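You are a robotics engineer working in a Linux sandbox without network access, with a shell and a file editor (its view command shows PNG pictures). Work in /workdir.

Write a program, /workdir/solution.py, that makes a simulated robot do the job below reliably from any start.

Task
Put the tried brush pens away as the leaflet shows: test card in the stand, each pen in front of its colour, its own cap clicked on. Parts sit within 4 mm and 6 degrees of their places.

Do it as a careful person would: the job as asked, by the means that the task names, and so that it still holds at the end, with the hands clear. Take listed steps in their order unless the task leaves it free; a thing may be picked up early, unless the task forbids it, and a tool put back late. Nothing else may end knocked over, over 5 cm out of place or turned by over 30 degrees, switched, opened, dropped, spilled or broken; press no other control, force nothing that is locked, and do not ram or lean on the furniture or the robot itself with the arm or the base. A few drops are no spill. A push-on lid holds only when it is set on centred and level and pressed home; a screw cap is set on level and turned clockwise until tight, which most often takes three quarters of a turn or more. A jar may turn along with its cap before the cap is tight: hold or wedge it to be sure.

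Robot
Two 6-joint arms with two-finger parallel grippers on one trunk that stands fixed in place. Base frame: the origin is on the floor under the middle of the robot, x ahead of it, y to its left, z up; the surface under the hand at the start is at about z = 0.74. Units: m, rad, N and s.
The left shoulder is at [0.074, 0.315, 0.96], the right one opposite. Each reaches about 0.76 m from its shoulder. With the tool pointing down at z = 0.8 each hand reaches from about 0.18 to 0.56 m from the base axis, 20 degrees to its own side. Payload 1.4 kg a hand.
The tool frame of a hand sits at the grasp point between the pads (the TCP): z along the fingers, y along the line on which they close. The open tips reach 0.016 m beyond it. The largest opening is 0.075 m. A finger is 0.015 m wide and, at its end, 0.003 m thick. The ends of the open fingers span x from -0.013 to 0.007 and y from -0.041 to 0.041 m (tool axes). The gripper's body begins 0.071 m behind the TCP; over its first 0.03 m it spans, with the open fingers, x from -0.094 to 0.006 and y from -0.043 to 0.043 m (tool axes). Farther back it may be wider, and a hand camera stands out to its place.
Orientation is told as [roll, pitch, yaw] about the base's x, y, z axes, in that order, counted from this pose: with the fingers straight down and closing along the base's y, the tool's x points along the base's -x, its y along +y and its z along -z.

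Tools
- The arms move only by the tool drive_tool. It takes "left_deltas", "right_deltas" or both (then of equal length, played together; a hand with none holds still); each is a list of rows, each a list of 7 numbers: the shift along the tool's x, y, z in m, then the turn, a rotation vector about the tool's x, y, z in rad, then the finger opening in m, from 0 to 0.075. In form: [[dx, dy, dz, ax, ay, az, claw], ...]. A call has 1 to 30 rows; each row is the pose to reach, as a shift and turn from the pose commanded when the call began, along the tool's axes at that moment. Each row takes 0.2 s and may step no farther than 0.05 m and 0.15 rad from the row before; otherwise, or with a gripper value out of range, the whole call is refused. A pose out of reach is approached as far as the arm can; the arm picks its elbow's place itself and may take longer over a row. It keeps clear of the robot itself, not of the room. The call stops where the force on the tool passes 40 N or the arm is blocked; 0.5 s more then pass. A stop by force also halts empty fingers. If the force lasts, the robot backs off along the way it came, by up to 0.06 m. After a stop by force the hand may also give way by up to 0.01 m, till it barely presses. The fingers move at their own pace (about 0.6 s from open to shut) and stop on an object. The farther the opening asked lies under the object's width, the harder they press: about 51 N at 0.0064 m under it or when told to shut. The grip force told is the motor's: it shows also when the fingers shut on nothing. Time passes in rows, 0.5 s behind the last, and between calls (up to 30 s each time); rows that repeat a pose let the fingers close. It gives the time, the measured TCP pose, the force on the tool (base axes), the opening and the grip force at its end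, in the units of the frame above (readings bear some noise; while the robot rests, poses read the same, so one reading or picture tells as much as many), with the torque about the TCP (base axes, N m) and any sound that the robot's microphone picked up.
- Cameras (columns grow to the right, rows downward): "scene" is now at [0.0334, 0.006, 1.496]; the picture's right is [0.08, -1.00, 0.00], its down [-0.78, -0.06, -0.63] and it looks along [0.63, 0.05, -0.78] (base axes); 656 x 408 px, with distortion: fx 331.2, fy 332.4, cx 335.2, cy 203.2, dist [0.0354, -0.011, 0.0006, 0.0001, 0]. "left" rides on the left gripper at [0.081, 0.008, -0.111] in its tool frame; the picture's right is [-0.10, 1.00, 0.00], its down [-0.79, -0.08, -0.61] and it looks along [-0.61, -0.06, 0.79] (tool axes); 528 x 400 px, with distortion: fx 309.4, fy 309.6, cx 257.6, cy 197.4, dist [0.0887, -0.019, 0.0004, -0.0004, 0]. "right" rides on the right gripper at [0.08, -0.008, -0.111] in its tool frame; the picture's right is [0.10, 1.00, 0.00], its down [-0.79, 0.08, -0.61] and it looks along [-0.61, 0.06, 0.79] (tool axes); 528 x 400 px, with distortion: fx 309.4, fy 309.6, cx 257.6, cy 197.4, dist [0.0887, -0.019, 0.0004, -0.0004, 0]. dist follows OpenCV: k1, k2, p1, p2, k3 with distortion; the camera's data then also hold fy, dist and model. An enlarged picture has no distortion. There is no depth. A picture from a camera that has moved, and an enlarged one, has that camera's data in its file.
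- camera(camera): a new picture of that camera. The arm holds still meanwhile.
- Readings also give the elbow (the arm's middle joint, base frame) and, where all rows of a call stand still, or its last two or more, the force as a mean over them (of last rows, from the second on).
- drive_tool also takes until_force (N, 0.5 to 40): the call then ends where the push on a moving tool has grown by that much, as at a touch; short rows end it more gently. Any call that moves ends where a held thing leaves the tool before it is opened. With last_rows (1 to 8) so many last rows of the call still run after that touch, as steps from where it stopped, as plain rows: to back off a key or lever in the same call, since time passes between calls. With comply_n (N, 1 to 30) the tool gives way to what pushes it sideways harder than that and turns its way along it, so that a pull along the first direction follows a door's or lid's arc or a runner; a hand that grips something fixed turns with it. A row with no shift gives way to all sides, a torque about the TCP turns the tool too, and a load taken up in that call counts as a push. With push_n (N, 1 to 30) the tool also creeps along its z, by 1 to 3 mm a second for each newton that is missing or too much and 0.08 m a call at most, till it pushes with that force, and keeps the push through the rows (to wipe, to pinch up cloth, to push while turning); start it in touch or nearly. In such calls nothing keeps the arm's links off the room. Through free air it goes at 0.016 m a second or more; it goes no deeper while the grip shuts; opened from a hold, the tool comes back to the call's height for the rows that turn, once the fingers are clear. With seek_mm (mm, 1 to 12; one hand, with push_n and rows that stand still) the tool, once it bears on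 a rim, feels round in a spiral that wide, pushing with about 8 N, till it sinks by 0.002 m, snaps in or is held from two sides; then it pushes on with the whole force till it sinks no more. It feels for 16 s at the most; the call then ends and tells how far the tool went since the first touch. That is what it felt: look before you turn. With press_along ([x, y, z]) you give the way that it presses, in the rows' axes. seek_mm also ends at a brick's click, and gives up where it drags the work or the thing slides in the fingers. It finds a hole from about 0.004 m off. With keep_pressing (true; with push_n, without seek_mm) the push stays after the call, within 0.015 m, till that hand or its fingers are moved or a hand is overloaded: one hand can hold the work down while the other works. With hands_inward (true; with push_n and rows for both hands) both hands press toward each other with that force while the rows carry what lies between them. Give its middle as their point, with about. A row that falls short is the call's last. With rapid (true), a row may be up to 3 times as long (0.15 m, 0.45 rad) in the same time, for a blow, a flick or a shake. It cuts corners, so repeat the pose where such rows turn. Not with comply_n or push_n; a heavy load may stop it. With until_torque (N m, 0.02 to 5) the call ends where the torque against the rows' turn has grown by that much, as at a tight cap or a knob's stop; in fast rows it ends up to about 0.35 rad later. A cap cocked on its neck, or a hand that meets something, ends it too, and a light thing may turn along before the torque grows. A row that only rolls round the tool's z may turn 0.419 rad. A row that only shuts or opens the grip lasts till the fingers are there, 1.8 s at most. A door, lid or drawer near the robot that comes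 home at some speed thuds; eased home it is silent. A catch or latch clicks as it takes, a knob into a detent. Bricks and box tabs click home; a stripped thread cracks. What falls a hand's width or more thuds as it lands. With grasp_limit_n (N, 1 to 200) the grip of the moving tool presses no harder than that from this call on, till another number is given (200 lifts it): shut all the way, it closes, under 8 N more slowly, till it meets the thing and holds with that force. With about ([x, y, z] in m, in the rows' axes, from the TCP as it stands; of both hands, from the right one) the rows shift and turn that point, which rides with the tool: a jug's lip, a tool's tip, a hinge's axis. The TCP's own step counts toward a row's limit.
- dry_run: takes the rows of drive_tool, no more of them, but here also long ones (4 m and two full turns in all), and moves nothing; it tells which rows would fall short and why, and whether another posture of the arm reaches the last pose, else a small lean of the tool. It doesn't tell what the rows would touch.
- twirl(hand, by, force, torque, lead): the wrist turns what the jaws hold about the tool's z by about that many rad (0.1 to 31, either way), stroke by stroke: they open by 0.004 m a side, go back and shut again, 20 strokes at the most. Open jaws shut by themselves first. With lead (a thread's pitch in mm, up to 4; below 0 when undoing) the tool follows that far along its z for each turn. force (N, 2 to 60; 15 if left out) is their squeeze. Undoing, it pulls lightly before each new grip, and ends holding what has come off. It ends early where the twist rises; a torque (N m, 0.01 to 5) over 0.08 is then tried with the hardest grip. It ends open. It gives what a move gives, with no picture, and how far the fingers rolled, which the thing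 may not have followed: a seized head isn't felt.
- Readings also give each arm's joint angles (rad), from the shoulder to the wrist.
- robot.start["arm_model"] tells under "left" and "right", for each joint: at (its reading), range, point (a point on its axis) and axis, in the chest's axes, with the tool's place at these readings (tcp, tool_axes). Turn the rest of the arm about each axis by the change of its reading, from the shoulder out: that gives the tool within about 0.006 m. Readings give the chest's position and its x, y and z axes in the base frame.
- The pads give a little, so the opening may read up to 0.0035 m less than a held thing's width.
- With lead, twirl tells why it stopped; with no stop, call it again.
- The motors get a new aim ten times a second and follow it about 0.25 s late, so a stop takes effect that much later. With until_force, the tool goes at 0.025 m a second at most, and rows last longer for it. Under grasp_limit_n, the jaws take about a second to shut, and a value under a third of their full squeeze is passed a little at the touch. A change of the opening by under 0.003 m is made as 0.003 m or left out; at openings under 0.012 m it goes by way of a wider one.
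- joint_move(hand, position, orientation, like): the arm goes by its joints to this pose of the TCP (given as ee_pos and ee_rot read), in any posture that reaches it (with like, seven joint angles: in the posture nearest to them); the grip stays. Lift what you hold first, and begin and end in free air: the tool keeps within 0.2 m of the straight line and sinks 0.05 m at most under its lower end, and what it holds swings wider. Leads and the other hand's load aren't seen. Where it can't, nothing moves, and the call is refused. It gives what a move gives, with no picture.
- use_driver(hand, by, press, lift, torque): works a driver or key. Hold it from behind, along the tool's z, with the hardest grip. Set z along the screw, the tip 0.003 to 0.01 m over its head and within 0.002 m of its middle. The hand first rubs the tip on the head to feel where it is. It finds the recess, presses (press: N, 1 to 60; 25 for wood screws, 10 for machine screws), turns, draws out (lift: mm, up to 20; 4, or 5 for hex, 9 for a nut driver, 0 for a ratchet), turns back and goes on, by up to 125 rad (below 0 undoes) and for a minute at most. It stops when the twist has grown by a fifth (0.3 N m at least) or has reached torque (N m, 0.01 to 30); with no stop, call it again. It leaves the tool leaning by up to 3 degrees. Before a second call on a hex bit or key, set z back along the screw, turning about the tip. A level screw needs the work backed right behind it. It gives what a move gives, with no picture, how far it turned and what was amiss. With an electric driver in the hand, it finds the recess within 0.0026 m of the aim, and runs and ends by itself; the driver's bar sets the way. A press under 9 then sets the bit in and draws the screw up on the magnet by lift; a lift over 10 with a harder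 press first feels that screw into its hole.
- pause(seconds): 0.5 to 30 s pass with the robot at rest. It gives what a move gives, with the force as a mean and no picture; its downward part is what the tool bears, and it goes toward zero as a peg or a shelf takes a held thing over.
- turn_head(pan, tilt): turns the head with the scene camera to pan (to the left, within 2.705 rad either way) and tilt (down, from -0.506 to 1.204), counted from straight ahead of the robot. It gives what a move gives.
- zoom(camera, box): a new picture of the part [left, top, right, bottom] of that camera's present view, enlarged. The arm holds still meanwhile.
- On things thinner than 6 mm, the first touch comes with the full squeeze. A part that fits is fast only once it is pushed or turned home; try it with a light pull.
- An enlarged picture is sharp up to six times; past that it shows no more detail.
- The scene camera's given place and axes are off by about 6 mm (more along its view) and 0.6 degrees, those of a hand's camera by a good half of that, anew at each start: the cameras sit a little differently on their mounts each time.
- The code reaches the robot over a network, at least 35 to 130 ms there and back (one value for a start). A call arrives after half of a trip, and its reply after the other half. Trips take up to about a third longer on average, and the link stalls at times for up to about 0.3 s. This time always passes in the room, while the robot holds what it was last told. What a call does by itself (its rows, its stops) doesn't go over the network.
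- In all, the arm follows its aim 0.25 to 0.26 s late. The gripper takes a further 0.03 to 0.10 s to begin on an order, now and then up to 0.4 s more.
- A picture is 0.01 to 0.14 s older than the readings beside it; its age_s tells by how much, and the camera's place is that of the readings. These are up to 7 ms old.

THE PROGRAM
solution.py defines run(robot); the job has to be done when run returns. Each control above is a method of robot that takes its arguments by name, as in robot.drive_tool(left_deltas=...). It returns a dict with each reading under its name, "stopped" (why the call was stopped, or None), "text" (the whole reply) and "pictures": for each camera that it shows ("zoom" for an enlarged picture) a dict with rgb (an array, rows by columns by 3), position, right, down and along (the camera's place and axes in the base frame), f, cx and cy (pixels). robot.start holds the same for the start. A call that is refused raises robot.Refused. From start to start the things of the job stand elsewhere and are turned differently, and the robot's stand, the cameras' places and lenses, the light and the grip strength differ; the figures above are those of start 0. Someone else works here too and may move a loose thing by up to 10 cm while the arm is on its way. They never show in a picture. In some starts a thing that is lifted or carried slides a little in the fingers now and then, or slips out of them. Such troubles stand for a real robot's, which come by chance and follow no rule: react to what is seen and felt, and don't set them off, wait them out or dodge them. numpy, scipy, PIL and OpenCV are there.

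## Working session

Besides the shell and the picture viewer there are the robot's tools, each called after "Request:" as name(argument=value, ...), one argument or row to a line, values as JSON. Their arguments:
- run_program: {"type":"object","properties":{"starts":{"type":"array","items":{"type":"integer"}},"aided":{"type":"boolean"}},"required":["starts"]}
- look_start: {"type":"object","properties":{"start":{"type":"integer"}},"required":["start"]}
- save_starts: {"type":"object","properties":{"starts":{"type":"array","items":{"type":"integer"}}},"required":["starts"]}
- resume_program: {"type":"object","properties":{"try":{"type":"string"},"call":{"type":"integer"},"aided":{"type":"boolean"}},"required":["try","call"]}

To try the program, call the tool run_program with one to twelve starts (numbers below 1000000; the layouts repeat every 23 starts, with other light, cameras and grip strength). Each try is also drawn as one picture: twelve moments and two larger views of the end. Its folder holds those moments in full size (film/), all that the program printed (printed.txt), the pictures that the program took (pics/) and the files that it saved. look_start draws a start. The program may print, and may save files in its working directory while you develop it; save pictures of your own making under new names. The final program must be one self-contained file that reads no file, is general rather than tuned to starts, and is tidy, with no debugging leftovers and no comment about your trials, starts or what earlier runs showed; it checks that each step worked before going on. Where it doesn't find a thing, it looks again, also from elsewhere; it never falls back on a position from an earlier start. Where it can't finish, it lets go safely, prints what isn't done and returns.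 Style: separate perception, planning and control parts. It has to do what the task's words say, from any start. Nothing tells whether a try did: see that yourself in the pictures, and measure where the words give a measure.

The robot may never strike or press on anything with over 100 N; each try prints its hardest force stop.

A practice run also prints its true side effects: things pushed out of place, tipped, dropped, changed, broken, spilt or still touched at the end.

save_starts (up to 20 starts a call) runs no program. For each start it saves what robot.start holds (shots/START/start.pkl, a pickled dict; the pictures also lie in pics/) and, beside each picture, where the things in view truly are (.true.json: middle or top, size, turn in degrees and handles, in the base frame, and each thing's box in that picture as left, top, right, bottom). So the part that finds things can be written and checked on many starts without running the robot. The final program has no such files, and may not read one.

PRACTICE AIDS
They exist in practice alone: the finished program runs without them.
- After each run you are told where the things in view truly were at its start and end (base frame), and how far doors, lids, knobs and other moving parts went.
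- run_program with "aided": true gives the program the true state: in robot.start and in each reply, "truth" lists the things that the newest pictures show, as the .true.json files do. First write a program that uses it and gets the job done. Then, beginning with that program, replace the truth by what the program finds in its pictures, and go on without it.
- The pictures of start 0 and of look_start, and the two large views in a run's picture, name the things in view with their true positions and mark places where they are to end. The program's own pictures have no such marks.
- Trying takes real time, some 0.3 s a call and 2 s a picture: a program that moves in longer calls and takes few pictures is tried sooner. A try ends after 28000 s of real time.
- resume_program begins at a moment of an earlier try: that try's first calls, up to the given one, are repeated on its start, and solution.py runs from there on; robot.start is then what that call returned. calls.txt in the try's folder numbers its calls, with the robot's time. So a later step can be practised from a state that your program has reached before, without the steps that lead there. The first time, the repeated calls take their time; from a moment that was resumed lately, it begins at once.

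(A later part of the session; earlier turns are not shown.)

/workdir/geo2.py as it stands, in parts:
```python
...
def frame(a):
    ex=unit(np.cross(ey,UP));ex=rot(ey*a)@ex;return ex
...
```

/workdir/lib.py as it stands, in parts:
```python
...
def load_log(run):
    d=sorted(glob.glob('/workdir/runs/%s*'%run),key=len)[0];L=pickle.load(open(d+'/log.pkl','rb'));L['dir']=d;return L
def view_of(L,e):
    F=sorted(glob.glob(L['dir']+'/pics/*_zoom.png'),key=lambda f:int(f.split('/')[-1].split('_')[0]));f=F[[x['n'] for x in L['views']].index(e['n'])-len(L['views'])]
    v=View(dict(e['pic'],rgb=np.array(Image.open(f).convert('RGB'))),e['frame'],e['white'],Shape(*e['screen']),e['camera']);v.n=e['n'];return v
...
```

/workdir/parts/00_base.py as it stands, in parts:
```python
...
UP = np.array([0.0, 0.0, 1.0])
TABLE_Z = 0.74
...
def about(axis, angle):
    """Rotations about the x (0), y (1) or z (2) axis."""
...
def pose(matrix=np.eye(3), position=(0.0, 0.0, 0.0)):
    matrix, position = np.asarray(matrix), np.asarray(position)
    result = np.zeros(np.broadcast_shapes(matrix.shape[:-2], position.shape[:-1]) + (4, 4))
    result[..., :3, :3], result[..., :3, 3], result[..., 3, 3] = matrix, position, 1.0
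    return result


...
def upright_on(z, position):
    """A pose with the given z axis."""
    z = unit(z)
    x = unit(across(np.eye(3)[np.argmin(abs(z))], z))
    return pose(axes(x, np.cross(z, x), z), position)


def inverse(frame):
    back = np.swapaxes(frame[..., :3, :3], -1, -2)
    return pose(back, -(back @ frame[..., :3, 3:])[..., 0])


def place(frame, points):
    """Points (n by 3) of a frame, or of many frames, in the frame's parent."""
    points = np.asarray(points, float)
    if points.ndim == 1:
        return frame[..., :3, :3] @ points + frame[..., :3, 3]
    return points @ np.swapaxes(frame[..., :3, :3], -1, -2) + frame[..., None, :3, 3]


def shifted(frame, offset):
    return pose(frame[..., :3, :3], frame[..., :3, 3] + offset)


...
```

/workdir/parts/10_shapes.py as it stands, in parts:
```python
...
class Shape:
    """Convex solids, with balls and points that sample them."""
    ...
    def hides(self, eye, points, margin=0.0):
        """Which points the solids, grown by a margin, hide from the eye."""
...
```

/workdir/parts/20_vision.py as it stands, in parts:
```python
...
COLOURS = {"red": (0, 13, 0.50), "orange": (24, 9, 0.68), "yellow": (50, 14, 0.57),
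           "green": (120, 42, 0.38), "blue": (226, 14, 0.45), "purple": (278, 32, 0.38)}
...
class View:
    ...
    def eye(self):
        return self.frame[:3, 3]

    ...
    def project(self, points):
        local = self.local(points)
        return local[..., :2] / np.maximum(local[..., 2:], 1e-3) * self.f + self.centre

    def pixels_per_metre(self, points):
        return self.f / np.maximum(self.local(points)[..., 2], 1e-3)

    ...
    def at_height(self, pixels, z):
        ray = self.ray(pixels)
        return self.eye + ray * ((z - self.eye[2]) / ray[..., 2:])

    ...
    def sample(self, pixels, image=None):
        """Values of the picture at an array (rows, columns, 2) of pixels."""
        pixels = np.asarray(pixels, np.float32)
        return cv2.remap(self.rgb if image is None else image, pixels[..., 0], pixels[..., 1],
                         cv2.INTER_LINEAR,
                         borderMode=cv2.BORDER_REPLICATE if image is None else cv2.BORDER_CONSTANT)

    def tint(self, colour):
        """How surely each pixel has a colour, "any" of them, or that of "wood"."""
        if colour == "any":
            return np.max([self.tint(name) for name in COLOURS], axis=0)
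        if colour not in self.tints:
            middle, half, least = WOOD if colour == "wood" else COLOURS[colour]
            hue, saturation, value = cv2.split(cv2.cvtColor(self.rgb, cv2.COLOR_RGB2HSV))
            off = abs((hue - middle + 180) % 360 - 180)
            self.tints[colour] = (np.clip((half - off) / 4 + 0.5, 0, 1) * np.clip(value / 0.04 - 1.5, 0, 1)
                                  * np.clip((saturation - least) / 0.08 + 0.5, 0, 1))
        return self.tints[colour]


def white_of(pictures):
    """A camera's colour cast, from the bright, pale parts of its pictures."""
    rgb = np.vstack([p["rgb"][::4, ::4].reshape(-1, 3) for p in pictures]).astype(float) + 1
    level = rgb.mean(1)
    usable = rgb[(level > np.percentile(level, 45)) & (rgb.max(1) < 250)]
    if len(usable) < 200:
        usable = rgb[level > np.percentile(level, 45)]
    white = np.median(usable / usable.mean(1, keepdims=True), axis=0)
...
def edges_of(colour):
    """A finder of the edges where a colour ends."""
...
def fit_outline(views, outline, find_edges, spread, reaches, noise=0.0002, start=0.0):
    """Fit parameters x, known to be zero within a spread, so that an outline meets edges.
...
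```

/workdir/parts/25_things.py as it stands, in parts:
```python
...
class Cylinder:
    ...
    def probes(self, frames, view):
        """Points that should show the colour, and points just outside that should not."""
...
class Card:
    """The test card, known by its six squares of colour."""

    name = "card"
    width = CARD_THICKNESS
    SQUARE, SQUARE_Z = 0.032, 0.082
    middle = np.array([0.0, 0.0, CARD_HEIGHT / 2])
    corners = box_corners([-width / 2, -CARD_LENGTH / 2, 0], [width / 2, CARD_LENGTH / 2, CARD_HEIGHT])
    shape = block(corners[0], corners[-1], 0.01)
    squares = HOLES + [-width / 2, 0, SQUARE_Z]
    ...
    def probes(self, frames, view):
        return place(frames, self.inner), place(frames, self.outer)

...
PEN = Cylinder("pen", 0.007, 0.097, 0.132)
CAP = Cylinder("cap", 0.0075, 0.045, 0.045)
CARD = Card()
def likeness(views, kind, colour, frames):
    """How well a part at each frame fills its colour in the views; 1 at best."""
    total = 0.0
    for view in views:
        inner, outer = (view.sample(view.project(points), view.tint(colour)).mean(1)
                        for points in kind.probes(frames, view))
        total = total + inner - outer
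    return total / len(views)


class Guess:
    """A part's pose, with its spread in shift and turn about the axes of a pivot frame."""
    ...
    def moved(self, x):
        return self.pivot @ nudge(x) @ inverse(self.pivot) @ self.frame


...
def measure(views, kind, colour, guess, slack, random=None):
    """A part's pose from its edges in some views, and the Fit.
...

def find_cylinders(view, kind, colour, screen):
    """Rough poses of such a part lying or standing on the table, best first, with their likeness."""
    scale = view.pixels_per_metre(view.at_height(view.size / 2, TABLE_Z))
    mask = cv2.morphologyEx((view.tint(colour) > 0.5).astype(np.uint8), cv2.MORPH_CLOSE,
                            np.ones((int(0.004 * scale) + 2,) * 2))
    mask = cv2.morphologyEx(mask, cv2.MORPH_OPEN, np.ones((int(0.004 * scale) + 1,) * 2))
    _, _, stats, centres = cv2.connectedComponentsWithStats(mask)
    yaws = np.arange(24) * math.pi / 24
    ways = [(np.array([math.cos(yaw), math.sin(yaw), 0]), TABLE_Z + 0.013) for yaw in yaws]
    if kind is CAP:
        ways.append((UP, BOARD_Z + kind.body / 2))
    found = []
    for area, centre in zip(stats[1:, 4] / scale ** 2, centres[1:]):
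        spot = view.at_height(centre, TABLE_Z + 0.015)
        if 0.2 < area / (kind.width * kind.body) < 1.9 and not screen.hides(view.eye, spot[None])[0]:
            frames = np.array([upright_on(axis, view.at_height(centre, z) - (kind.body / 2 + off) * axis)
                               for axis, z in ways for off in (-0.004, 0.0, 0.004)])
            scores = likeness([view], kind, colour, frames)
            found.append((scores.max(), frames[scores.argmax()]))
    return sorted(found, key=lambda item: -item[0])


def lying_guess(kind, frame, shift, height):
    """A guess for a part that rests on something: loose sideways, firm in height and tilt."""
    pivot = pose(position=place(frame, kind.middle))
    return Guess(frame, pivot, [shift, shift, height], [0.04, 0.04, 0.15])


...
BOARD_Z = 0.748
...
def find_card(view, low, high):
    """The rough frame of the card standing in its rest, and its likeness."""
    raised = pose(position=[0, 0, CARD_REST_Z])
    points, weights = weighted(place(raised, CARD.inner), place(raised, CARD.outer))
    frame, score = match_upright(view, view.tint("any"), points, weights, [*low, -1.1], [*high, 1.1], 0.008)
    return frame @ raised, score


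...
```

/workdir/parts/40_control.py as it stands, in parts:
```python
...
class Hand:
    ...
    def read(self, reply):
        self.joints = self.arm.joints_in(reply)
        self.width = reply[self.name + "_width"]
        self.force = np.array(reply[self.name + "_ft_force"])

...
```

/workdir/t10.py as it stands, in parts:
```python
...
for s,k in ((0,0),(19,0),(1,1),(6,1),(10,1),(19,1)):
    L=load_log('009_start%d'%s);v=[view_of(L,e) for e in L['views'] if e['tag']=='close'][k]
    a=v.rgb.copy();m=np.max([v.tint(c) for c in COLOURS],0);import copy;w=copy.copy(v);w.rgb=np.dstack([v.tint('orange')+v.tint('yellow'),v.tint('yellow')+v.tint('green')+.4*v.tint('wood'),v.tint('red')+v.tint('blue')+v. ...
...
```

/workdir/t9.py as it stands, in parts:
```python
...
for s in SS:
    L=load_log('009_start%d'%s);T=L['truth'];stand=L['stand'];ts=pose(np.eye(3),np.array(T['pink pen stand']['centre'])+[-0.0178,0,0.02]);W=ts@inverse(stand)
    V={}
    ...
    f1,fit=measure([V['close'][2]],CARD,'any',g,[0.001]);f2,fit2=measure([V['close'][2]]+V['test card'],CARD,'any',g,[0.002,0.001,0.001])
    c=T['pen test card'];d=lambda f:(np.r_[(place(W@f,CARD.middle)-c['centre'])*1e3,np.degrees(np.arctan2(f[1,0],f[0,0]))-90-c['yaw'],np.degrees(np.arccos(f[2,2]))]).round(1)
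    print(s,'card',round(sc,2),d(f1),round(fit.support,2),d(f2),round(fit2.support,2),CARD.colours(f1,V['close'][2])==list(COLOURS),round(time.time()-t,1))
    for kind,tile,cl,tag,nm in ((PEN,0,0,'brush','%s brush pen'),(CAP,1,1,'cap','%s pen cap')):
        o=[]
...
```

View /tmp/m.png

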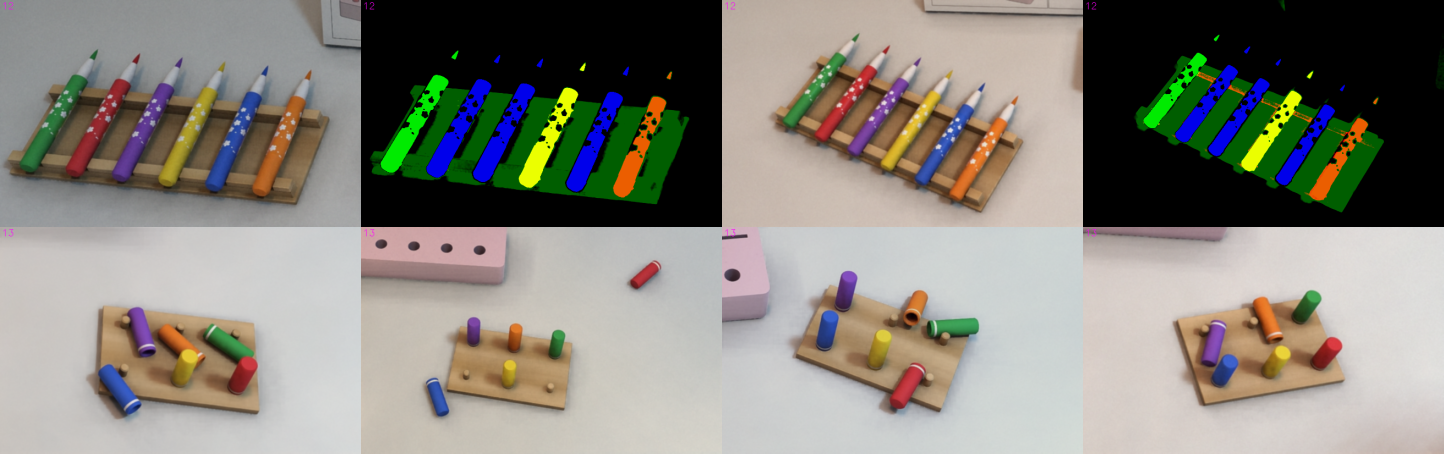

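```bash
cd /workdir; python3 - <<'E'
p='/workdir/parts/20_vision.py';s=open(p).read()
s=s.replace('''        return self.tints[colour]
''','''        return self.tints[colour]

    def filled(self, colour, point):
        """The tint with gaps closed that are as small as the white marks on a part at a point."""
        size = 2 * int(np.clip(0.0035 * self.pixels_per_metre(point), 1, 15)) + 1
        if (colour, size) not in self.tints:
            brush = cv2.getStructuringElement(cv2.MORPH_ELLIPSE, (size, size))
            self.tints[colour, size] = cv2.morphologyEx(self.tint(colour), cv2.MORPH_CLOSE, brush)
        return self.tints[colour, size]
''')
open(p,'w').write(s)
p='/workdir/parts/25_things.py';s=open(p).read()
s=s.replace('''        inner, outer = (view.sample(view.project(points), view.tint(colour)).mean(1)
                        for points in kind.probes(frames, view))
''','''        image = view.tint(colour) if kind is CARD else view.filled(colour, place(frames[0], kind.middle))
        inner, outer = (view.sample(view.project(points), image).mean(1) for points in kind.probes(frames, view))
''')
a=s.index('def find_cylinders');b=s.index('def lying_guess')
s=s[:a]+'''def find_cylinders(view, kind, colour, screen):
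    """Blobs that may be such a part on the table, best first: for each its likeness and
    its rough frames, lying and (for a cap) standing."""
    centre = view.at_height(view.size / 2, TABLE_Z)
    scale = view.pixels_per_metre(centre)
    mask = cv2.morphologyEx((view.filled(colour, centre) > 0.5).astype(np.uint8), cv2.MORPH_OPEN,
                            np.ones((int(0.003 * scale) + 1,) * 2))
    _, _, stats, centres = cv2.connectedComponentsWithStats(mask)
    lying = [(about(2, yaw)[:, 0], TABLE_Z + 0.014) for yaw in np.arange(24) * math.pi / 24]
    postures = [lying] if kind is PEN else [lying, [(UP, BOARD_Z + kind.body / 2)]]
    found = []
    for area, centre in zip(stats[1:, 4] / scale ** 2, centres[1:]):
        spot = view.at_height(centre, TABLE_Z + 0.015)
        if 0.15 < area / (kind.width * kind.body) < 1.9 and not screen.hides(view.eye, spot[None])[0]:
            best = []
            for ways in postures:
                frames = np.array([upright_on(axis, view.at_height(centre, z) - share * kind.body * axis)
                                   for axis, z in ways for share in np.linspace(0.2, 0.8, 13)])
                scores = likeness([view], kind, colour, frames)
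                best.append((scores.max(), frames[scores.argmax()]))
            best.sort(key=lambda item: -item[0])
            found.append((best[0][0], [frame for _, frame in best]))
    return sorted(found, key=lambda item: -item[0])


'''+s[b:]
open(p,'w').write(s)
E
cat > t11.py <<'E'
exec(open('lib.py').read())
import copy
SS=(0,1,3,5,6,10,19);rng=np.random.default_rng(0);R={'pen':[],'cap':[],'card':[]}
for s in SS:
    L=load_log('009_start%d'%s);T=L['truth'];stand=L['stand'];ts=pose(np.eye(3),np.array(T['pink pen stand']['centre'])+[-0.0178,0,0.02]);Wi=stand@inverse(ts)
    V={}
    for e in L['views']: V.setdefault(e['tag'],[]).append(view_of(L,e))
    for kind,cl,tag,nm in ((PEN,0,'brush','%s brush pen'),(CAP,1,'cap','%s pen cap')):
        for col in COLOURS:
            c=T[nm%col];F=find_cylinders(V['close'][cl],kind,col,Shape())
            if not F or (c['tilt']<45)!=(F[0][1][0][2,2]>.5): continue
            vs=[V['close'][cl]]+V[tag];f,fit=measure(vs,kind,col,lying_guess(kind,F[0][1][0],.004,.006),[.002,.001,.001],rng)
            if fit.support<0.75: continue
            f=shifted(f,place(Wi,c['centre'])*[0,0,1]-place(f,kind.middle)*[0,0,1]);g=Guess(f,pose(position=place(f,kind.middle)),[.004,.004,.0005],.02)
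            def outline(x,v):
                k=copy.copy(kind);k.radius+=x[12];k.body+=x[13];i=6+2*vs.index(v);return k.outline(shifted(g.moved(x[:6]),v.frame[:3,:2]@x[i:i+2]),v)
            r=fit_outline(vs,outline,edges_of(col),np.r_[g.spread,[.003]*6,.001,.003],(.006,.004,.002,.001,.001));R[kind.name].append(np.r_[r.x[12:]*1e3,r.support,c['tilt'],list(COLOURS).index(col)])
    c=T['pen test card'];f=Wi@pose(about(2,np.radians(c['yaw']+90))@about(1,np.radians(c['tilt'])),c['centre'])@pose(position=-CARD.middle);vs=[V['close'][2]]+V['test card'];g=Guess(f,pose(position=place(f,CARD.middle)),[.002,.002,.002],[.003,.03,.02])
    def outline(x,v):
        k=copy.copy(CARD);i=6+2*vs.index(v);P=np.array(CARD.edges).reshape(3,6,-1,3);S=CARD.squares[None,:,None];k.edges=(S*[1,1+x[14],1]+(P-S)*[1,1+x[12]/.032,1+x[13]/.032]).reshape(3,-1,3)
        return k.outline(shifted(g.moved(x[:6]),v.frame[:3,:2]@x[i:i+2]),v)
    r=fit_outline(vs,outline,edges_of('any'),np.r_[g.spread,[.002]*6,.002,.002,.01],(.006,.004,.002,.001,.001));R['card'].append(np.r_[r.x[12:]*1e3,r.x[:6]*1e3,r.support])
for k in ('pen','cap'):
    A=np.array(R[k]);print(k,len(A),np.median(A,0),A.std(0));print([np.median(A[A[:,4]==i,:2],0) for i in range(6)])
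A=np.array(R['cap']);print(np.median(A[A[:,3]>45],0));print(np.array(R['card']).round(1))
# flat maps of the card and the leaflet
L=load_log('009_start5');T=L['truth'];stand=L['stand'];Wi=stand@inverse(pose(np.eye(3),np.array(T['pink pen stand']['centre'])+[-0.0178,0,0.02]));V={}
for e in L['views']: V.setdefault(e['tag'],[]).append(view_of(L,e))
v=V['close'][2];f=find_card(v,(.6,-.45),(.85,-.2))[0];f=measure([v],CARD,'any',Guess(f,pose(position=place(f,CARD.middle)),[.004,.004,.001],[.003,.04,.05]),[.001])[0]
y,z=np.meshgrid(np.arange(.14,-.14,-.0004),np.arange(.14,-.02,-.0004));a=np.ascontiguousarray((v.sample(v.project(place(f,np.stack([0*y-.0015,y,z],-1))))*235).clip(0,255).astype('u1'));a[::25,::3]=0;a[::3,::25]=0
v=V['leaflet'][1];c=T['leaflet'];f=Wi@pose(about(2,np.radians(c['yaw']+90)),np.array(c['centre'])*[1,1,0]);y,z=np.meshgrid(np.arange(.25,-.25,-1/1400),np.arange(1.02,.72,-1/1400))
b=np.ascontiguousarray((v.sample(v.project(place(f,np.stack([(z-.873)*.193/.265,y,z],-1))))*235).clip(0,255).astype('u1'))[:,:700];b[::28,::4]=(255,0,0);b[::4,::70]=(255,0,0)
cv2.imwrite('/tmp/m.png',np.hstack([np.pad(a,((0,b.shape[0]-a.shape[0]),(0,0),(0,0))),b])[...,::-1])
E
timeout 500 python3 t11.py
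```

```text
Traceback (most recent call last):
  File "/workdir/t11.py", line 17, in <module>
    r=fit_outline(vs,outline,edges_of(col),np.r_[g.spread,[.003]*6,.001,.003],(.006,.004,.002,.001,.001));R[kind.name].append(np.r_[r.x[12:]*1e3,r.support,c['tilt'],list(COLOURS).index(col)])
  File "/workdir/parts/20_vision.py", line 218, in fit_outline
    slopes = np.stack([(misses(x + step) - miss) / step.sum() for step in steps], 1)
                        ~~~~~~^^^^^^^^^^
  File "/workdir/parts/20_vision.py", line 211, in misses
    return np.concatenate([(dot(view.project(outline(at, view)[0]), normals) - edge) / scale
                            ~~~^^^^^^^^^^^^^^^^^^^^^^^^^^^^^^^^^^^^^^^^^^^^^
  File "/workdir/parts/00_base.py", line 49, in dot
    return (np.asarray(a) * np.asarray(b)).sum(-1)
            ~~~~~~~~~~~~~~^~~~~~~~~~~~~~~
ValueError: operands could not be broadcast together with shapes (64,2) (62,2) 
```

View /tmp/m.png

```text
The path /tmp/m.png does not exist. Please provide a valid path.
```

```bash
cd /workdir && ls && wc -l parts/*.py src/*.py && cat build.sh
```

```text
V0.pkl
__pycache__
build.sh
e1.py
e2.py
e3.py
e4.py
e5.py
fitm.py
fitm2.py
g0.py
g1.py
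geo.py
geo2.py
hull.py
k0.py
lag.py
lib.py
mock.py
mont.py
parts
pics
runs
sfm.py
shots
sim.py
solution.py
src
stands0.json
start0
t1.py
t10.py
t11.py
t2.py
t3.py
t4.py
t5.py
t6.py
t7.py
t8.py
t9.py
tr.py
  289 parts/00_base.py
  165 parts/10_shapes.py
  341 parts/20_vision.py
  259 parts/25_things.py
  110 parts/30_paths.py
  166 parts/40_control.py
   69 parts/50_setup.py
    9 src/cal0.py
   43 src/ctl0.py
   38 src/dev.py
    2 src/dog.py
   62 src/kin0.py
 1553 total
#!/bin/bash
# build.sh [experiment.py] [watchdog seconds]: dev build; build.sh final: the plain program
cd /workdir
if [ "$1" = final ]; then cat parts/*.py > solution.py; else
{ cat parts/*.py; sed "s/WATCH/${2:-1500}/" src/dev.py; [ -n "$1" ] && cat $1; } > solution.py; fi
python3 -m py_compile solution.py
```

```bash
cd /workdir && cat parts/00_base.py parts/10_shapes.py
```

```text
"""Put the brush pens away: card into the stand, pens into their holes, caps on.

The file has five parts: geometry, perception, planning, control and the job.
The world frame is the base frame as the head camera sees it, levelled on the stand.
"""
import functools
import itertools
import math

import cv2
import numpy as np
from scipy.optimize import least_squares
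from scipy.sparse.csgraph import dijkstra
from scipy.spatial import ConvexHull
from scipy.spatial.transform import Rotation

# =============================================================================
# Geometry: the parts, rigid motions and the arms
# =============================================================================

HANDS = ("left", "right")
UP = np.array([0.0, 0.0, 1.0])
TABLE_Z = 0.74
STAND_Z = 0.78

# The stand's frame lies on its top, in the middle of the row of holes.
HOLES = np.array([[0.0, 0.042 * (2.5 - i), 0.0] for i in range(6)])
HOLE_RADIUS = 0.0073
SLOT_X, SLOT_WIDTH, SLOT_LENGTH = 0.0457, 0.004, 0.252
STAND_FRONT, STAND_BACK, STAND_LENGTH = -0.0251, 0.0606, 0.276

CARD_LENGTH, CARD_HEIGHT, CARD_THICKNESS = 0.250, 0.124, 0.003


class Setback(Exception):
    """A step did not work out; it may be tried again."""


def unit(v):
    v = np.asarray(v, float)
    return v / np.maximum(np.linalg.norm(v, axis=-1, keepdims=True), 1e-12)


def norm(v):
    return np.linalg.norm(v, axis=-1)


def dot(a, b):
    return (np.asarray(a) * np.asarray(b)).sum(-1)


def across(v, axis):
    """The part of v that is square to a unit axis."""
    return v - dot(v, axis)[..., None] * axis


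def rotation(v):
    v = np.array(v, float)
    return Rotation.from_rotvec(v.reshape(-1, 3)).as_matrix().reshape(v.shape + (3,))


def turn_of(matrix):
    return Rotation.from_matrix(matrix.reshape(-1, 3, 3)).as_rotvec().reshape(matrix.shape[:-1])


def about(axis, angle):
    """Rotations about the x (0), y (1) or z (2) axis."""
    angle = np.asarray(angle, float)
    i, j = (axis + 1) % 3, (axis + 2) % 3
    matrix = np.zeros(angle.shape + (3, 3))
    matrix[..., axis, axis] = 1.0
    matrix[..., i, i] = matrix[..., j, j] = np.cos(angle)
    matrix[..., j, i] = np.sin(angle)
    matrix[..., i, j] = -np.sin(angle)
    return matrix


def turn_between(a, b):
    """The least rotation that takes the direction a to b."""
    axis = np.cross(a, b)
    return rotation(unit(axis) * math.atan2(norm(axis), dot(a, b)))


def pose(matrix=np.eye(3), position=(0.0, 0.0, 0.0)):
    matrix, position = np.asarray(matrix), np.asarray(position)
    result = np.zeros(np.broadcast_shapes(matrix.shape[:-2], position.shape[:-1]) + (4, 4))
    result[..., :3, :3], result[..., :3, 3], result[..., 3, 3] = matrix, position, 1.0
    return result


def axes(x, y, z):
    return np.stack(np.broadcast_arrays(x, y, z), axis=-1)


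def upright_on(z, position):
    """A pose with the given z axis."""
    z = unit(z)
    x = unit(across(np.eye(3)[np.argmin(abs(z))], z))
    return pose(axes(x, np.cross(z, x), z), position)


def inverse(frame):
    back = np.swapaxes(frame[..., :3, :3], -1, -2)
    return pose(back, -(back @ frame[..., :3, 3:])[..., 0])


def place(frame, points):
    """Points (n by 3) of a frame, or of many frames, in the frame's parent."""
    points = np.asarray(points, float)
    if points.ndim == 1:
        return frame[..., :3, :3] @ points + frame[..., :3, 3]
    return points @ np.swapaxes(frame[..., :3, :3], -1, -2) + frame[..., None, :3, 3]


def shifted(frame, offset):
    return pose(frame[..., :3, :3], frame[..., :3, 3] + offset)


def nudge(x):
    """The pose made of a shift x[:3] and a rotation vector x[3:]."""
    return pose(rotation(x[..., 3:]), x[..., :3])


def gap(a, b):
    """Shift and turn from pose a to pose b, in their parent's axes."""
    turn = turn_of(b[..., :3, :3] @ np.swapaxes(a[..., :3, :3], -1, -2))
    return np.concatenate([b[..., :3, 3] - a[..., :3, 3], turn], axis=-1)


def between(a, b, share):
    step = gap(a, b) * np.asarray(share)[..., None]
    return pose(rotation(step[..., 3:]) @ a[:3, :3], a[:3, 3] + step[..., :3])


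def squared_up(frame):
    u, _, vt = np.linalg.svd(frame[:3, :3])
    return pose(u @ vt, frame[:3, 3])


TOOL_DOWN = np.diag([-1.0, 1.0, -1.0])
TOOL_AHEAD = np.array([[0.0, 0.0, 1.0], [0.0, 1.0, 0.0], [-1.0, 0.0, 0.0]])


def pointing(position, yaw, pitch, roll=0.0):
    """A tool pose from its heading, its dip below the level and its roll."""
    return pose(about(2, yaw) @ about(1, pitch) @ about(0, roll) @ TOOL_AHEAD, position)


def reported_pose(reply, hand):
    matrix = Rotation.from_euler("xyz", reply[hand + "_ee_rot"]).as_matrix()
    return pose(matrix @ TOOL_DOWN, reply[hand + "_ee_pos"])


def picture_pose(picture):
    return squared_up(pose(axes(picture["right"], picture["down"], picture["along"]),
                           picture["position"]))


class Arm:
    """Kinematics of an arm, as read and as it truly stands.

    Joints: yaw, shoulder, elbow, wrist pitch, wrist yaw, roll. The errors are those of
    the base (6), the joints' zeros (6), their sag per N m (6) and the camera's mount (6).
    """

    JOINT_AXES = (2, 1, 1, 1, 2, 0)
    LINKS = np.array([[0, 0, 0], [0.02, 0, 0], [0, 0, 0.264], [0.245, 0, 0.06],
                      [0.074, 0, 0], [0, 0, 0]])
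    FLANGE = np.array([0.1663, 0.0, -0.044])
    STRAIGHT_ELBOW = math.atan2(0.06, 0.245)
    LOW = np.array([-2.2, -1.536, STRAIGHT_ELBOW + 0.09, -1.536, -1.536, -2.059])
    HIGH = np.array([2.2, 2.059, 3.054, 1.536, 1.536, 2.059])
    MASSES = np.array([1.47, 0.98, 0.47, 0.4, 0.7])
    USUAL_ERRORS = np.r_[np.zeros(12), 0, 0.001, 0.0003, 0.0085, 0.0095, 0.009, np.zeros(6)]
    PLAY = np.array([0.0, 0.0, 0.0, 0.0025, 0.0025, 0.0025])
    ERROR_SPREAD = np.r_[[0.01] * 3, [0.015] * 3, 0.02, 0.02, 0.02, 0.05, 0.05, 0.05,
                         1e-6, 0.0004, 0.0006, 0.002, 0.003, 0.002, [0.002] * 3, [0.005] * 3]

    def __init__(self, hand):
        self.hand = hand
        self.side = 1.0 if hand == "left" else -1.0
        self.origin = np.array([0.06, 0.3 * self.side, 0.96])
        self.errors = self.USUAL_ERRORS.copy()
        side = self.side
        self.given_mount = squared_up(pose(
            [[-0.0976 * side, -0.7869, -0.6094], [0.9952, -0.0773 * side, -0.0597 * side],
             [0.0, -0.6123, 0.7906]], [0.0805, 0.0077 * side, -0.1104]))

    # ---- as read

    def chain(self, q):
        """Each link's rotation and joint point from the arm's origin, and the tool's pose."""
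        q = np.asarray(q, float) - [0, 0, math.pi / 2, 0, 0, 0]
        matrix, point = np.eye(3), np.zeros(q.shape[:-1] + (3,))
        matrices, points = [], []
        for i, axis in enumerate(self.JOINT_AXES):
            point = point + matrix @ self.LINKS[i]
            matrix = matrix @ about(axis, q[..., i])
            matrices.append(matrix)
            points.append(point)
        tool = pose(matrix @ TOOL_AHEAD, point + matrix @ self.FLANGE)
        return np.stack(matrices, -3), np.stack(points, -2), tool

    def joint_axes(self, matrices):
        return np.stack([matrices[..., i, :, a] for i, a in enumerate(self.JOINT_AXES)], -2)

    def read_pose(self, q):
        return shifted(self.chain(q)[2], self.origin)

    def jacobian(self, q, point=(0.0, 0.0, 0.0)):
        """How a point of the tool shifts and turns with each joint (6 by 6)."""
        matrices, points, tool = self.chain(q)
        directions = self.joint_axes(matrices)
        return np.hstack([np.cross(directions, place(tool, point) - points), directions]).T

    def joints_in(self, reply):
        """The joint angles of a reply, sharpened with its finer tool pose."""
        j, side = reply[self.hand + "_joint angles"], self.side
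        q = np.array([-side * j[0], j[1], j[3], j[4], side * (j[5] - math.pi / 2), -side * j[6]])
        weights = np.array([3.0, 3.0, 3.0, 1.0, 1.0, 1.0])
        miss = weights * gap(self.read_pose(q), reported_pose(reply, self.hand))
        matrix = weights[:, None] * self.jacobian(q)
        return q + np.linalg.solve(matrix.T @ matrix + np.eye(6), matrix.T @ miss)

    def joint_list(self, q):
        """Joint angles in the robot's own order and signs."""
        side = self.side
        return [float(v) for v in (-side * q[0], q[1], 0.0, q[2], q[3],
                                   math.pi / 2 + side * q[4], -side * q[5])]

    def inverse_kinematics(self, tool):
        """Joints for tool poses given from the arm's origin, and the reach left over."""
        x, z = tool[..., :3, 0], tool[..., :3, 2]
        wrist = tool[..., :3, 3] - self.FLANGE[0] * z + self.FLANGE[2] * x
        yaw = np.arctan2(wrist[..., 1], wrist[..., 0])
        c, s = np.cos(yaw), np.sin(yaw)
        wrist_yaw = np.arcsin(np.clip(z[..., 1] * c - z[..., 0] * s, -1, 1))
        dip = np.arctan2(-z[..., 2], z[..., 0] * c + z[..., 1] * s)
        back = np.stack([np.sin(dip) * c, np.sin(dip) * s, np.cos(dip)], -1)
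        roll = np.arctan2(dot(x, np.cross(back, z)), -dot(x, back))
        out = norm(wrist[..., :2]) - self.LINKS[1, 0] - self.LINKS[4, 0] * np.cos(dip)
        rise = wrist[..., 2] + self.LINKS[4, 0] * np.sin(dip)
        upper, fore, span = norm(self.LINKS[2]), norm(self.LINKS[3]), np.hypot(out, rise)
        bend = np.arccos(np.clip((span ** 2 - upper ** 2 - fore ** 2) / (2 * upper * fore), -1, 1))
        shoulder = np.arctan2(out, rise) - np.arctan2(fore * np.sin(bend), upper + fore * np.cos(bend))
        elbow = bend + self.STRAIGHT_ELBOW
        pitch = (dip - shoulder - elbow + 1.5 * math.pi) % (2 * math.pi) - math.pi
        return np.stack([yaw, shoulder, elbow, pitch, wrist_yaw, roll], -1), upper + fore - span

    # ---- as it truly stands

    def weight_torques(self, q):
        matrices, points, tool = self.chain(q)
        middles = np.concatenate([(points[..., 1:4, :] + points[..., 2:5, :]) / 2, points[..., 4:5, :],
                                  place(tool, [[-0.035, 0.0, -0.09]])], -2)
        weights = 9.81 * np.cumsum(self.MASSES[::-1])[::-1]
        moments = 9.81 * np.flip(np.cumsum(np.flip(middles * self.MASSES[:, None], -2), -2), -2)
        levers = moments - weights[:, None] * points[..., 1:, :]
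        torques = dot(np.cross(levers, -UP), self.joint_axes(matrices)[..., 1:, :])
        return np.concatenate([np.zeros(torques.shape[:-1] + (1,)), torques], -1)

    def slip(self, q):
        """How far each joint truly stands beyond its reading."""
        torques = self.weight_torques(q)
        return self.errors[6:12] + self.errors[12:18] * torques + self.PLAY * np.tanh(torques / 0.1)

    @property
    def base(self):
        return shifted(nudge(self.errors[:6]), self.origin)

    @property
    def mount(self):
        return self.given_mount @ nudge(self.errors[18:])

    def tool(self, q):
        return self.base @ self.chain(q + self.slip(q))[2]

    def camera(self, q):
        return self.tool(q) @ self.mount

    def solve(self, tool):
        """The readings at which the tool truly has a pose, and how much room is left.

        The room is the least distance to a joint's end in rad; it is negative out of reach.
        """
        true, spare = self.inverse_kinematics(inverse(self.base) @ tool)
        q = true - self.slip(true)
        room = np.minimum(np.minimum(q, true) - self.LOW, self.HIGH - np.maximum(q, true)).min(-1)
        return q, np.where(spare > 0, room, np.minimum(room, 10 * spare))


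# ---- shapes, for hiding things in pictures and for keeping clear of them

SIDES = 10


def hull(corners):
    """The planes round some corners, as SIDES rows of normal and offset."""
    planes = np.unique(ConvexHull(corners).equations.round(5), axis=0)
    return planes[np.arange(max(SIDES, len(planes))) % len(planes)]


def box_corners(low, high):
    return np.array(list(itertools.product(*zip(low, high))), float)


def chain_of_balls(start, end, radius, spacing):
    """Rows of centre and radius along a line."""
    count = max(2, int(math.ceil(norm(np.subtract(end, start)) / spacing)) + 1)
    return np.c_[np.linspace(start, end, count), np.full(count, radius)]


class Shape:
    """Convex solids, with balls and points that sample them."""

    def __init__(self, solids=(), balls=()):
        self.solids = np.reshape(solids, (-1, SIDES, 4))
        self.balls = np.reshape(balls, (-1, 4))

    def __add__(self, other):
        return Shape(np.concatenate([self.solids, other.solids]), np.vstack([self.balls, other.balls]))

    def at(self, frame):
        normals = self.solids[..., :3] @ frame[:3, :3].T
        offsets = self.solids[..., 3] - normals @ frame[:3, 3]
        return Shape(np.concatenate([normals, offsets[..., None]], -1),
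                     np.c_[place(frame, self.balls[:, :3]), self.balls[:, 3]])

    def distance(self, points):
        """A lower bound of each point's distance to the solids; negative inside."""
        flat = points.reshape(-1, 3).T.astype(np.float32)
        nearest = np.full(flat.shape[1], 1.0, np.float32)
        for planes in self.solids.astype(np.float32):
            np.minimum(nearest, (planes[:, :3] @ flat + planes[:, 3:]).max(0), out=nearest)
        return nearest.reshape(points.shape[:-1])

    def near(self, points, reach):
        """What lies within reach of the box round some points."""
        low, high = points.min(0), points.max(0)
        outside = np.maximum(np.maximum(low - self.balls[:, :3], self.balls[:, :3] - high), 0)
        nearest = (np.minimum(self.solids[..., :3] * low, self.solids[..., :3] * high).sum(-1)
                   + self.solids[..., 3]).max(-1)
        return Shape(self.solids[nearest < reach], self.balls[norm(outside) < reach + self.balls[:, 3]])

    def clearance(self, frames, obstacles, reach=0.03):
        """The gap to the obstacles with this shape at each frame; true up to the reach."""
        flat = frames.reshape(-1, 4, 4)
        gaps = np.full(len(flat), reach)
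        for first in range(0, len(flat), 64):
            some = flat[first:first + 64]
            points = place(some, self.balls[:, :3])
            close = obstacles.near(points.reshape(-1, 3), reach + self.balls[:, 3].max())
            out = (close.distance(points) - self.balls[:, 3]).min(1)
            back = self.distance(place(inverse(some), close.balls[:, :3])) - close.balls[:, 3]
            gaps[first:first + 64] = np.minimum(out, back.min(1, initial=reach))
        return gaps.reshape(frames.shape[:-2])

    def hides(self, eye, points, margin=0.0):
        """Which points the solids, grown by a margin, hide from the eye."""
        hidden = np.zeros(len(points), bool)
        for planes in self.solids:
            start = planes[:, :3] @ eye + planes[:, 3] - margin
            if start.max() < 0:
                continue
            slope = (points - eye) @ planes[:, :3].T
            cross = -start / np.where(abs(slope) < 1e-9, 1e-9, slope)
            enter = np.where(slope < -1e-9, cross, 0.0).max(1)
            leave = np.where(slope >= -1e-9, cross, 1.0).min(1)
            hidden |= enter < np.minimum(leave, 1.0)
        return hidden


def block(low, high, spacing=0.015):
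    """A box, sampled along its edges."""
    corners = box_corners(low, high)
    edges = [chain_of_balls(a, b, 0.0, spacing) for a, b in itertools.combinations(corners, 2)
             if np.count_nonzero(a - b) == 1]
    return Shape(hull(corners), np.unique(np.vstack(edges).round(5), axis=0))


def rod(start, end, radius):
    """A cylinder with flat ends."""
    length = norm(np.subtract(end, start))
    angles = np.arange(SIDES - 2) * 2 * math.pi / (SIDES - 2)
    ring = np.c_[np.cos(angles), np.sin(angles), 0 * angles]
    planes = np.vstack([np.c_[ring, np.full(len(ring), -radius)], [0, 0, -1, 0], [0, 0, 1, -length]])
    inset = min(radius, length / 2)
    balls = [chain_of_balls([0, 0, inset], [0, 0, length - inset], radius, max(radius, 0.007))]
    balls += [np.c_[ring * radius + [0, 0, z], 0 * angles] for z in (0.0, length)]
    return Shape(planes, np.vstack(balls)).at(upright_on(np.subtract(end, start), start))


FINGER_REACH = 0.012


@functools.lru_cache(maxsize=None)
def fingers_of(millimetres):
    tip = np.array([[x, y, FINGER_REACH] for y in (0.0, 0.003) for x in (0.008, -0.012)])
    root = np.array([[x, y, -0.055] for y in (0.0, 0.030) for x in (0.014, -0.094)])
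    solids, points = [], []
    for side in (1.0, -1.0):
        near, far = ((corners + [0, millimetres / 2000, 0]) * [1, side, 1] for corners in (tip, root))
        solids.append(hull(np.vstack([near, far])))
        for share in (0.0, 0.1, 0.22, 0.4, 0.7):
            a, b, c, d = near + share * (far - near)
            points += [a, b, c, d, (c + d) / 2]
    return Shape(solids, np.c_[points, np.zeros(len(points))])


def fingers(opening):
    """The two fingers in the tool frame."""
    return fingers_of(round(opening * 1000))


@functools.lru_cache(maxsize=None)
def gripper_body_of(half_width):
    return (block([-0.094, -half_width, -0.092], [0.014, half_width, -0.055], 0.06)
            + block([0.074, -0.024, -0.138], [0.106, 0.024, -0.106], 0.05)
            + Shape(hull(box_corners([-0.014, -0.014, -0.134], [0.074, 0.014, -0.118])),
                    chain_of_balls([0.0, 0, -0.126], [0.07, 0, -0.126], 0.012, 0.025))
            + Shape(rod([-0.044, 0, -0.092], [-0.044, 0, -0.17], 0.036).solids,
                    chain_of_balls([-0.044, 0, -0.11], [-0.044, 0, -0.17], 0.036, 0.03)))


def gripper(opening):
    """Fingers, body, camera and motor in the tool frame."""
    return fingers(opening) + gripper_body_of(round(max(0.05, opening / 2 + 0.034), 3))


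LINK_RADII = np.array([0.05, 0.04, 0.048])


def link_ends(arm, q):
    """Start and end of the upper arm, the forearm and the wrist."""
    points = place(arm.base, arm.chain(q + arm.slip(q))[1])
    return points[..., 1:4, :], points[..., 2:5, :]


def arm_shape(arm, q, opening):
    shape = gripper(opening).at(arm.tool(q))
    for start, end, radius in zip(*link_ends(arm, q), LINK_RADII):
        beyond = 0.7 * radius * unit(end - start)
        shape = shape + Shape(rod(start - beyond, end + beyond, radius).solids)
    return shape


def link_clearance(arm, q, obstacles):
    """The gap from the forearm and wrist to the obstacles' solids."""
    starts, ends = link_ends(arm, q)
    shares = np.linspace(0, 1, 7)[:, None]
    fore = starts[..., 1:2, :] + shares * (ends - starts)[..., 1:2, :]
    points = np.concatenate([fore, ends[..., 2:3, :]], -2)
    radii = np.r_[[LINK_RADII[1]] * 6, [LINK_RADII[2]] * 2]
    return (obstacles.near(points.reshape(-1, 3), 0.09).distance(points) - radii).min(-1)
```

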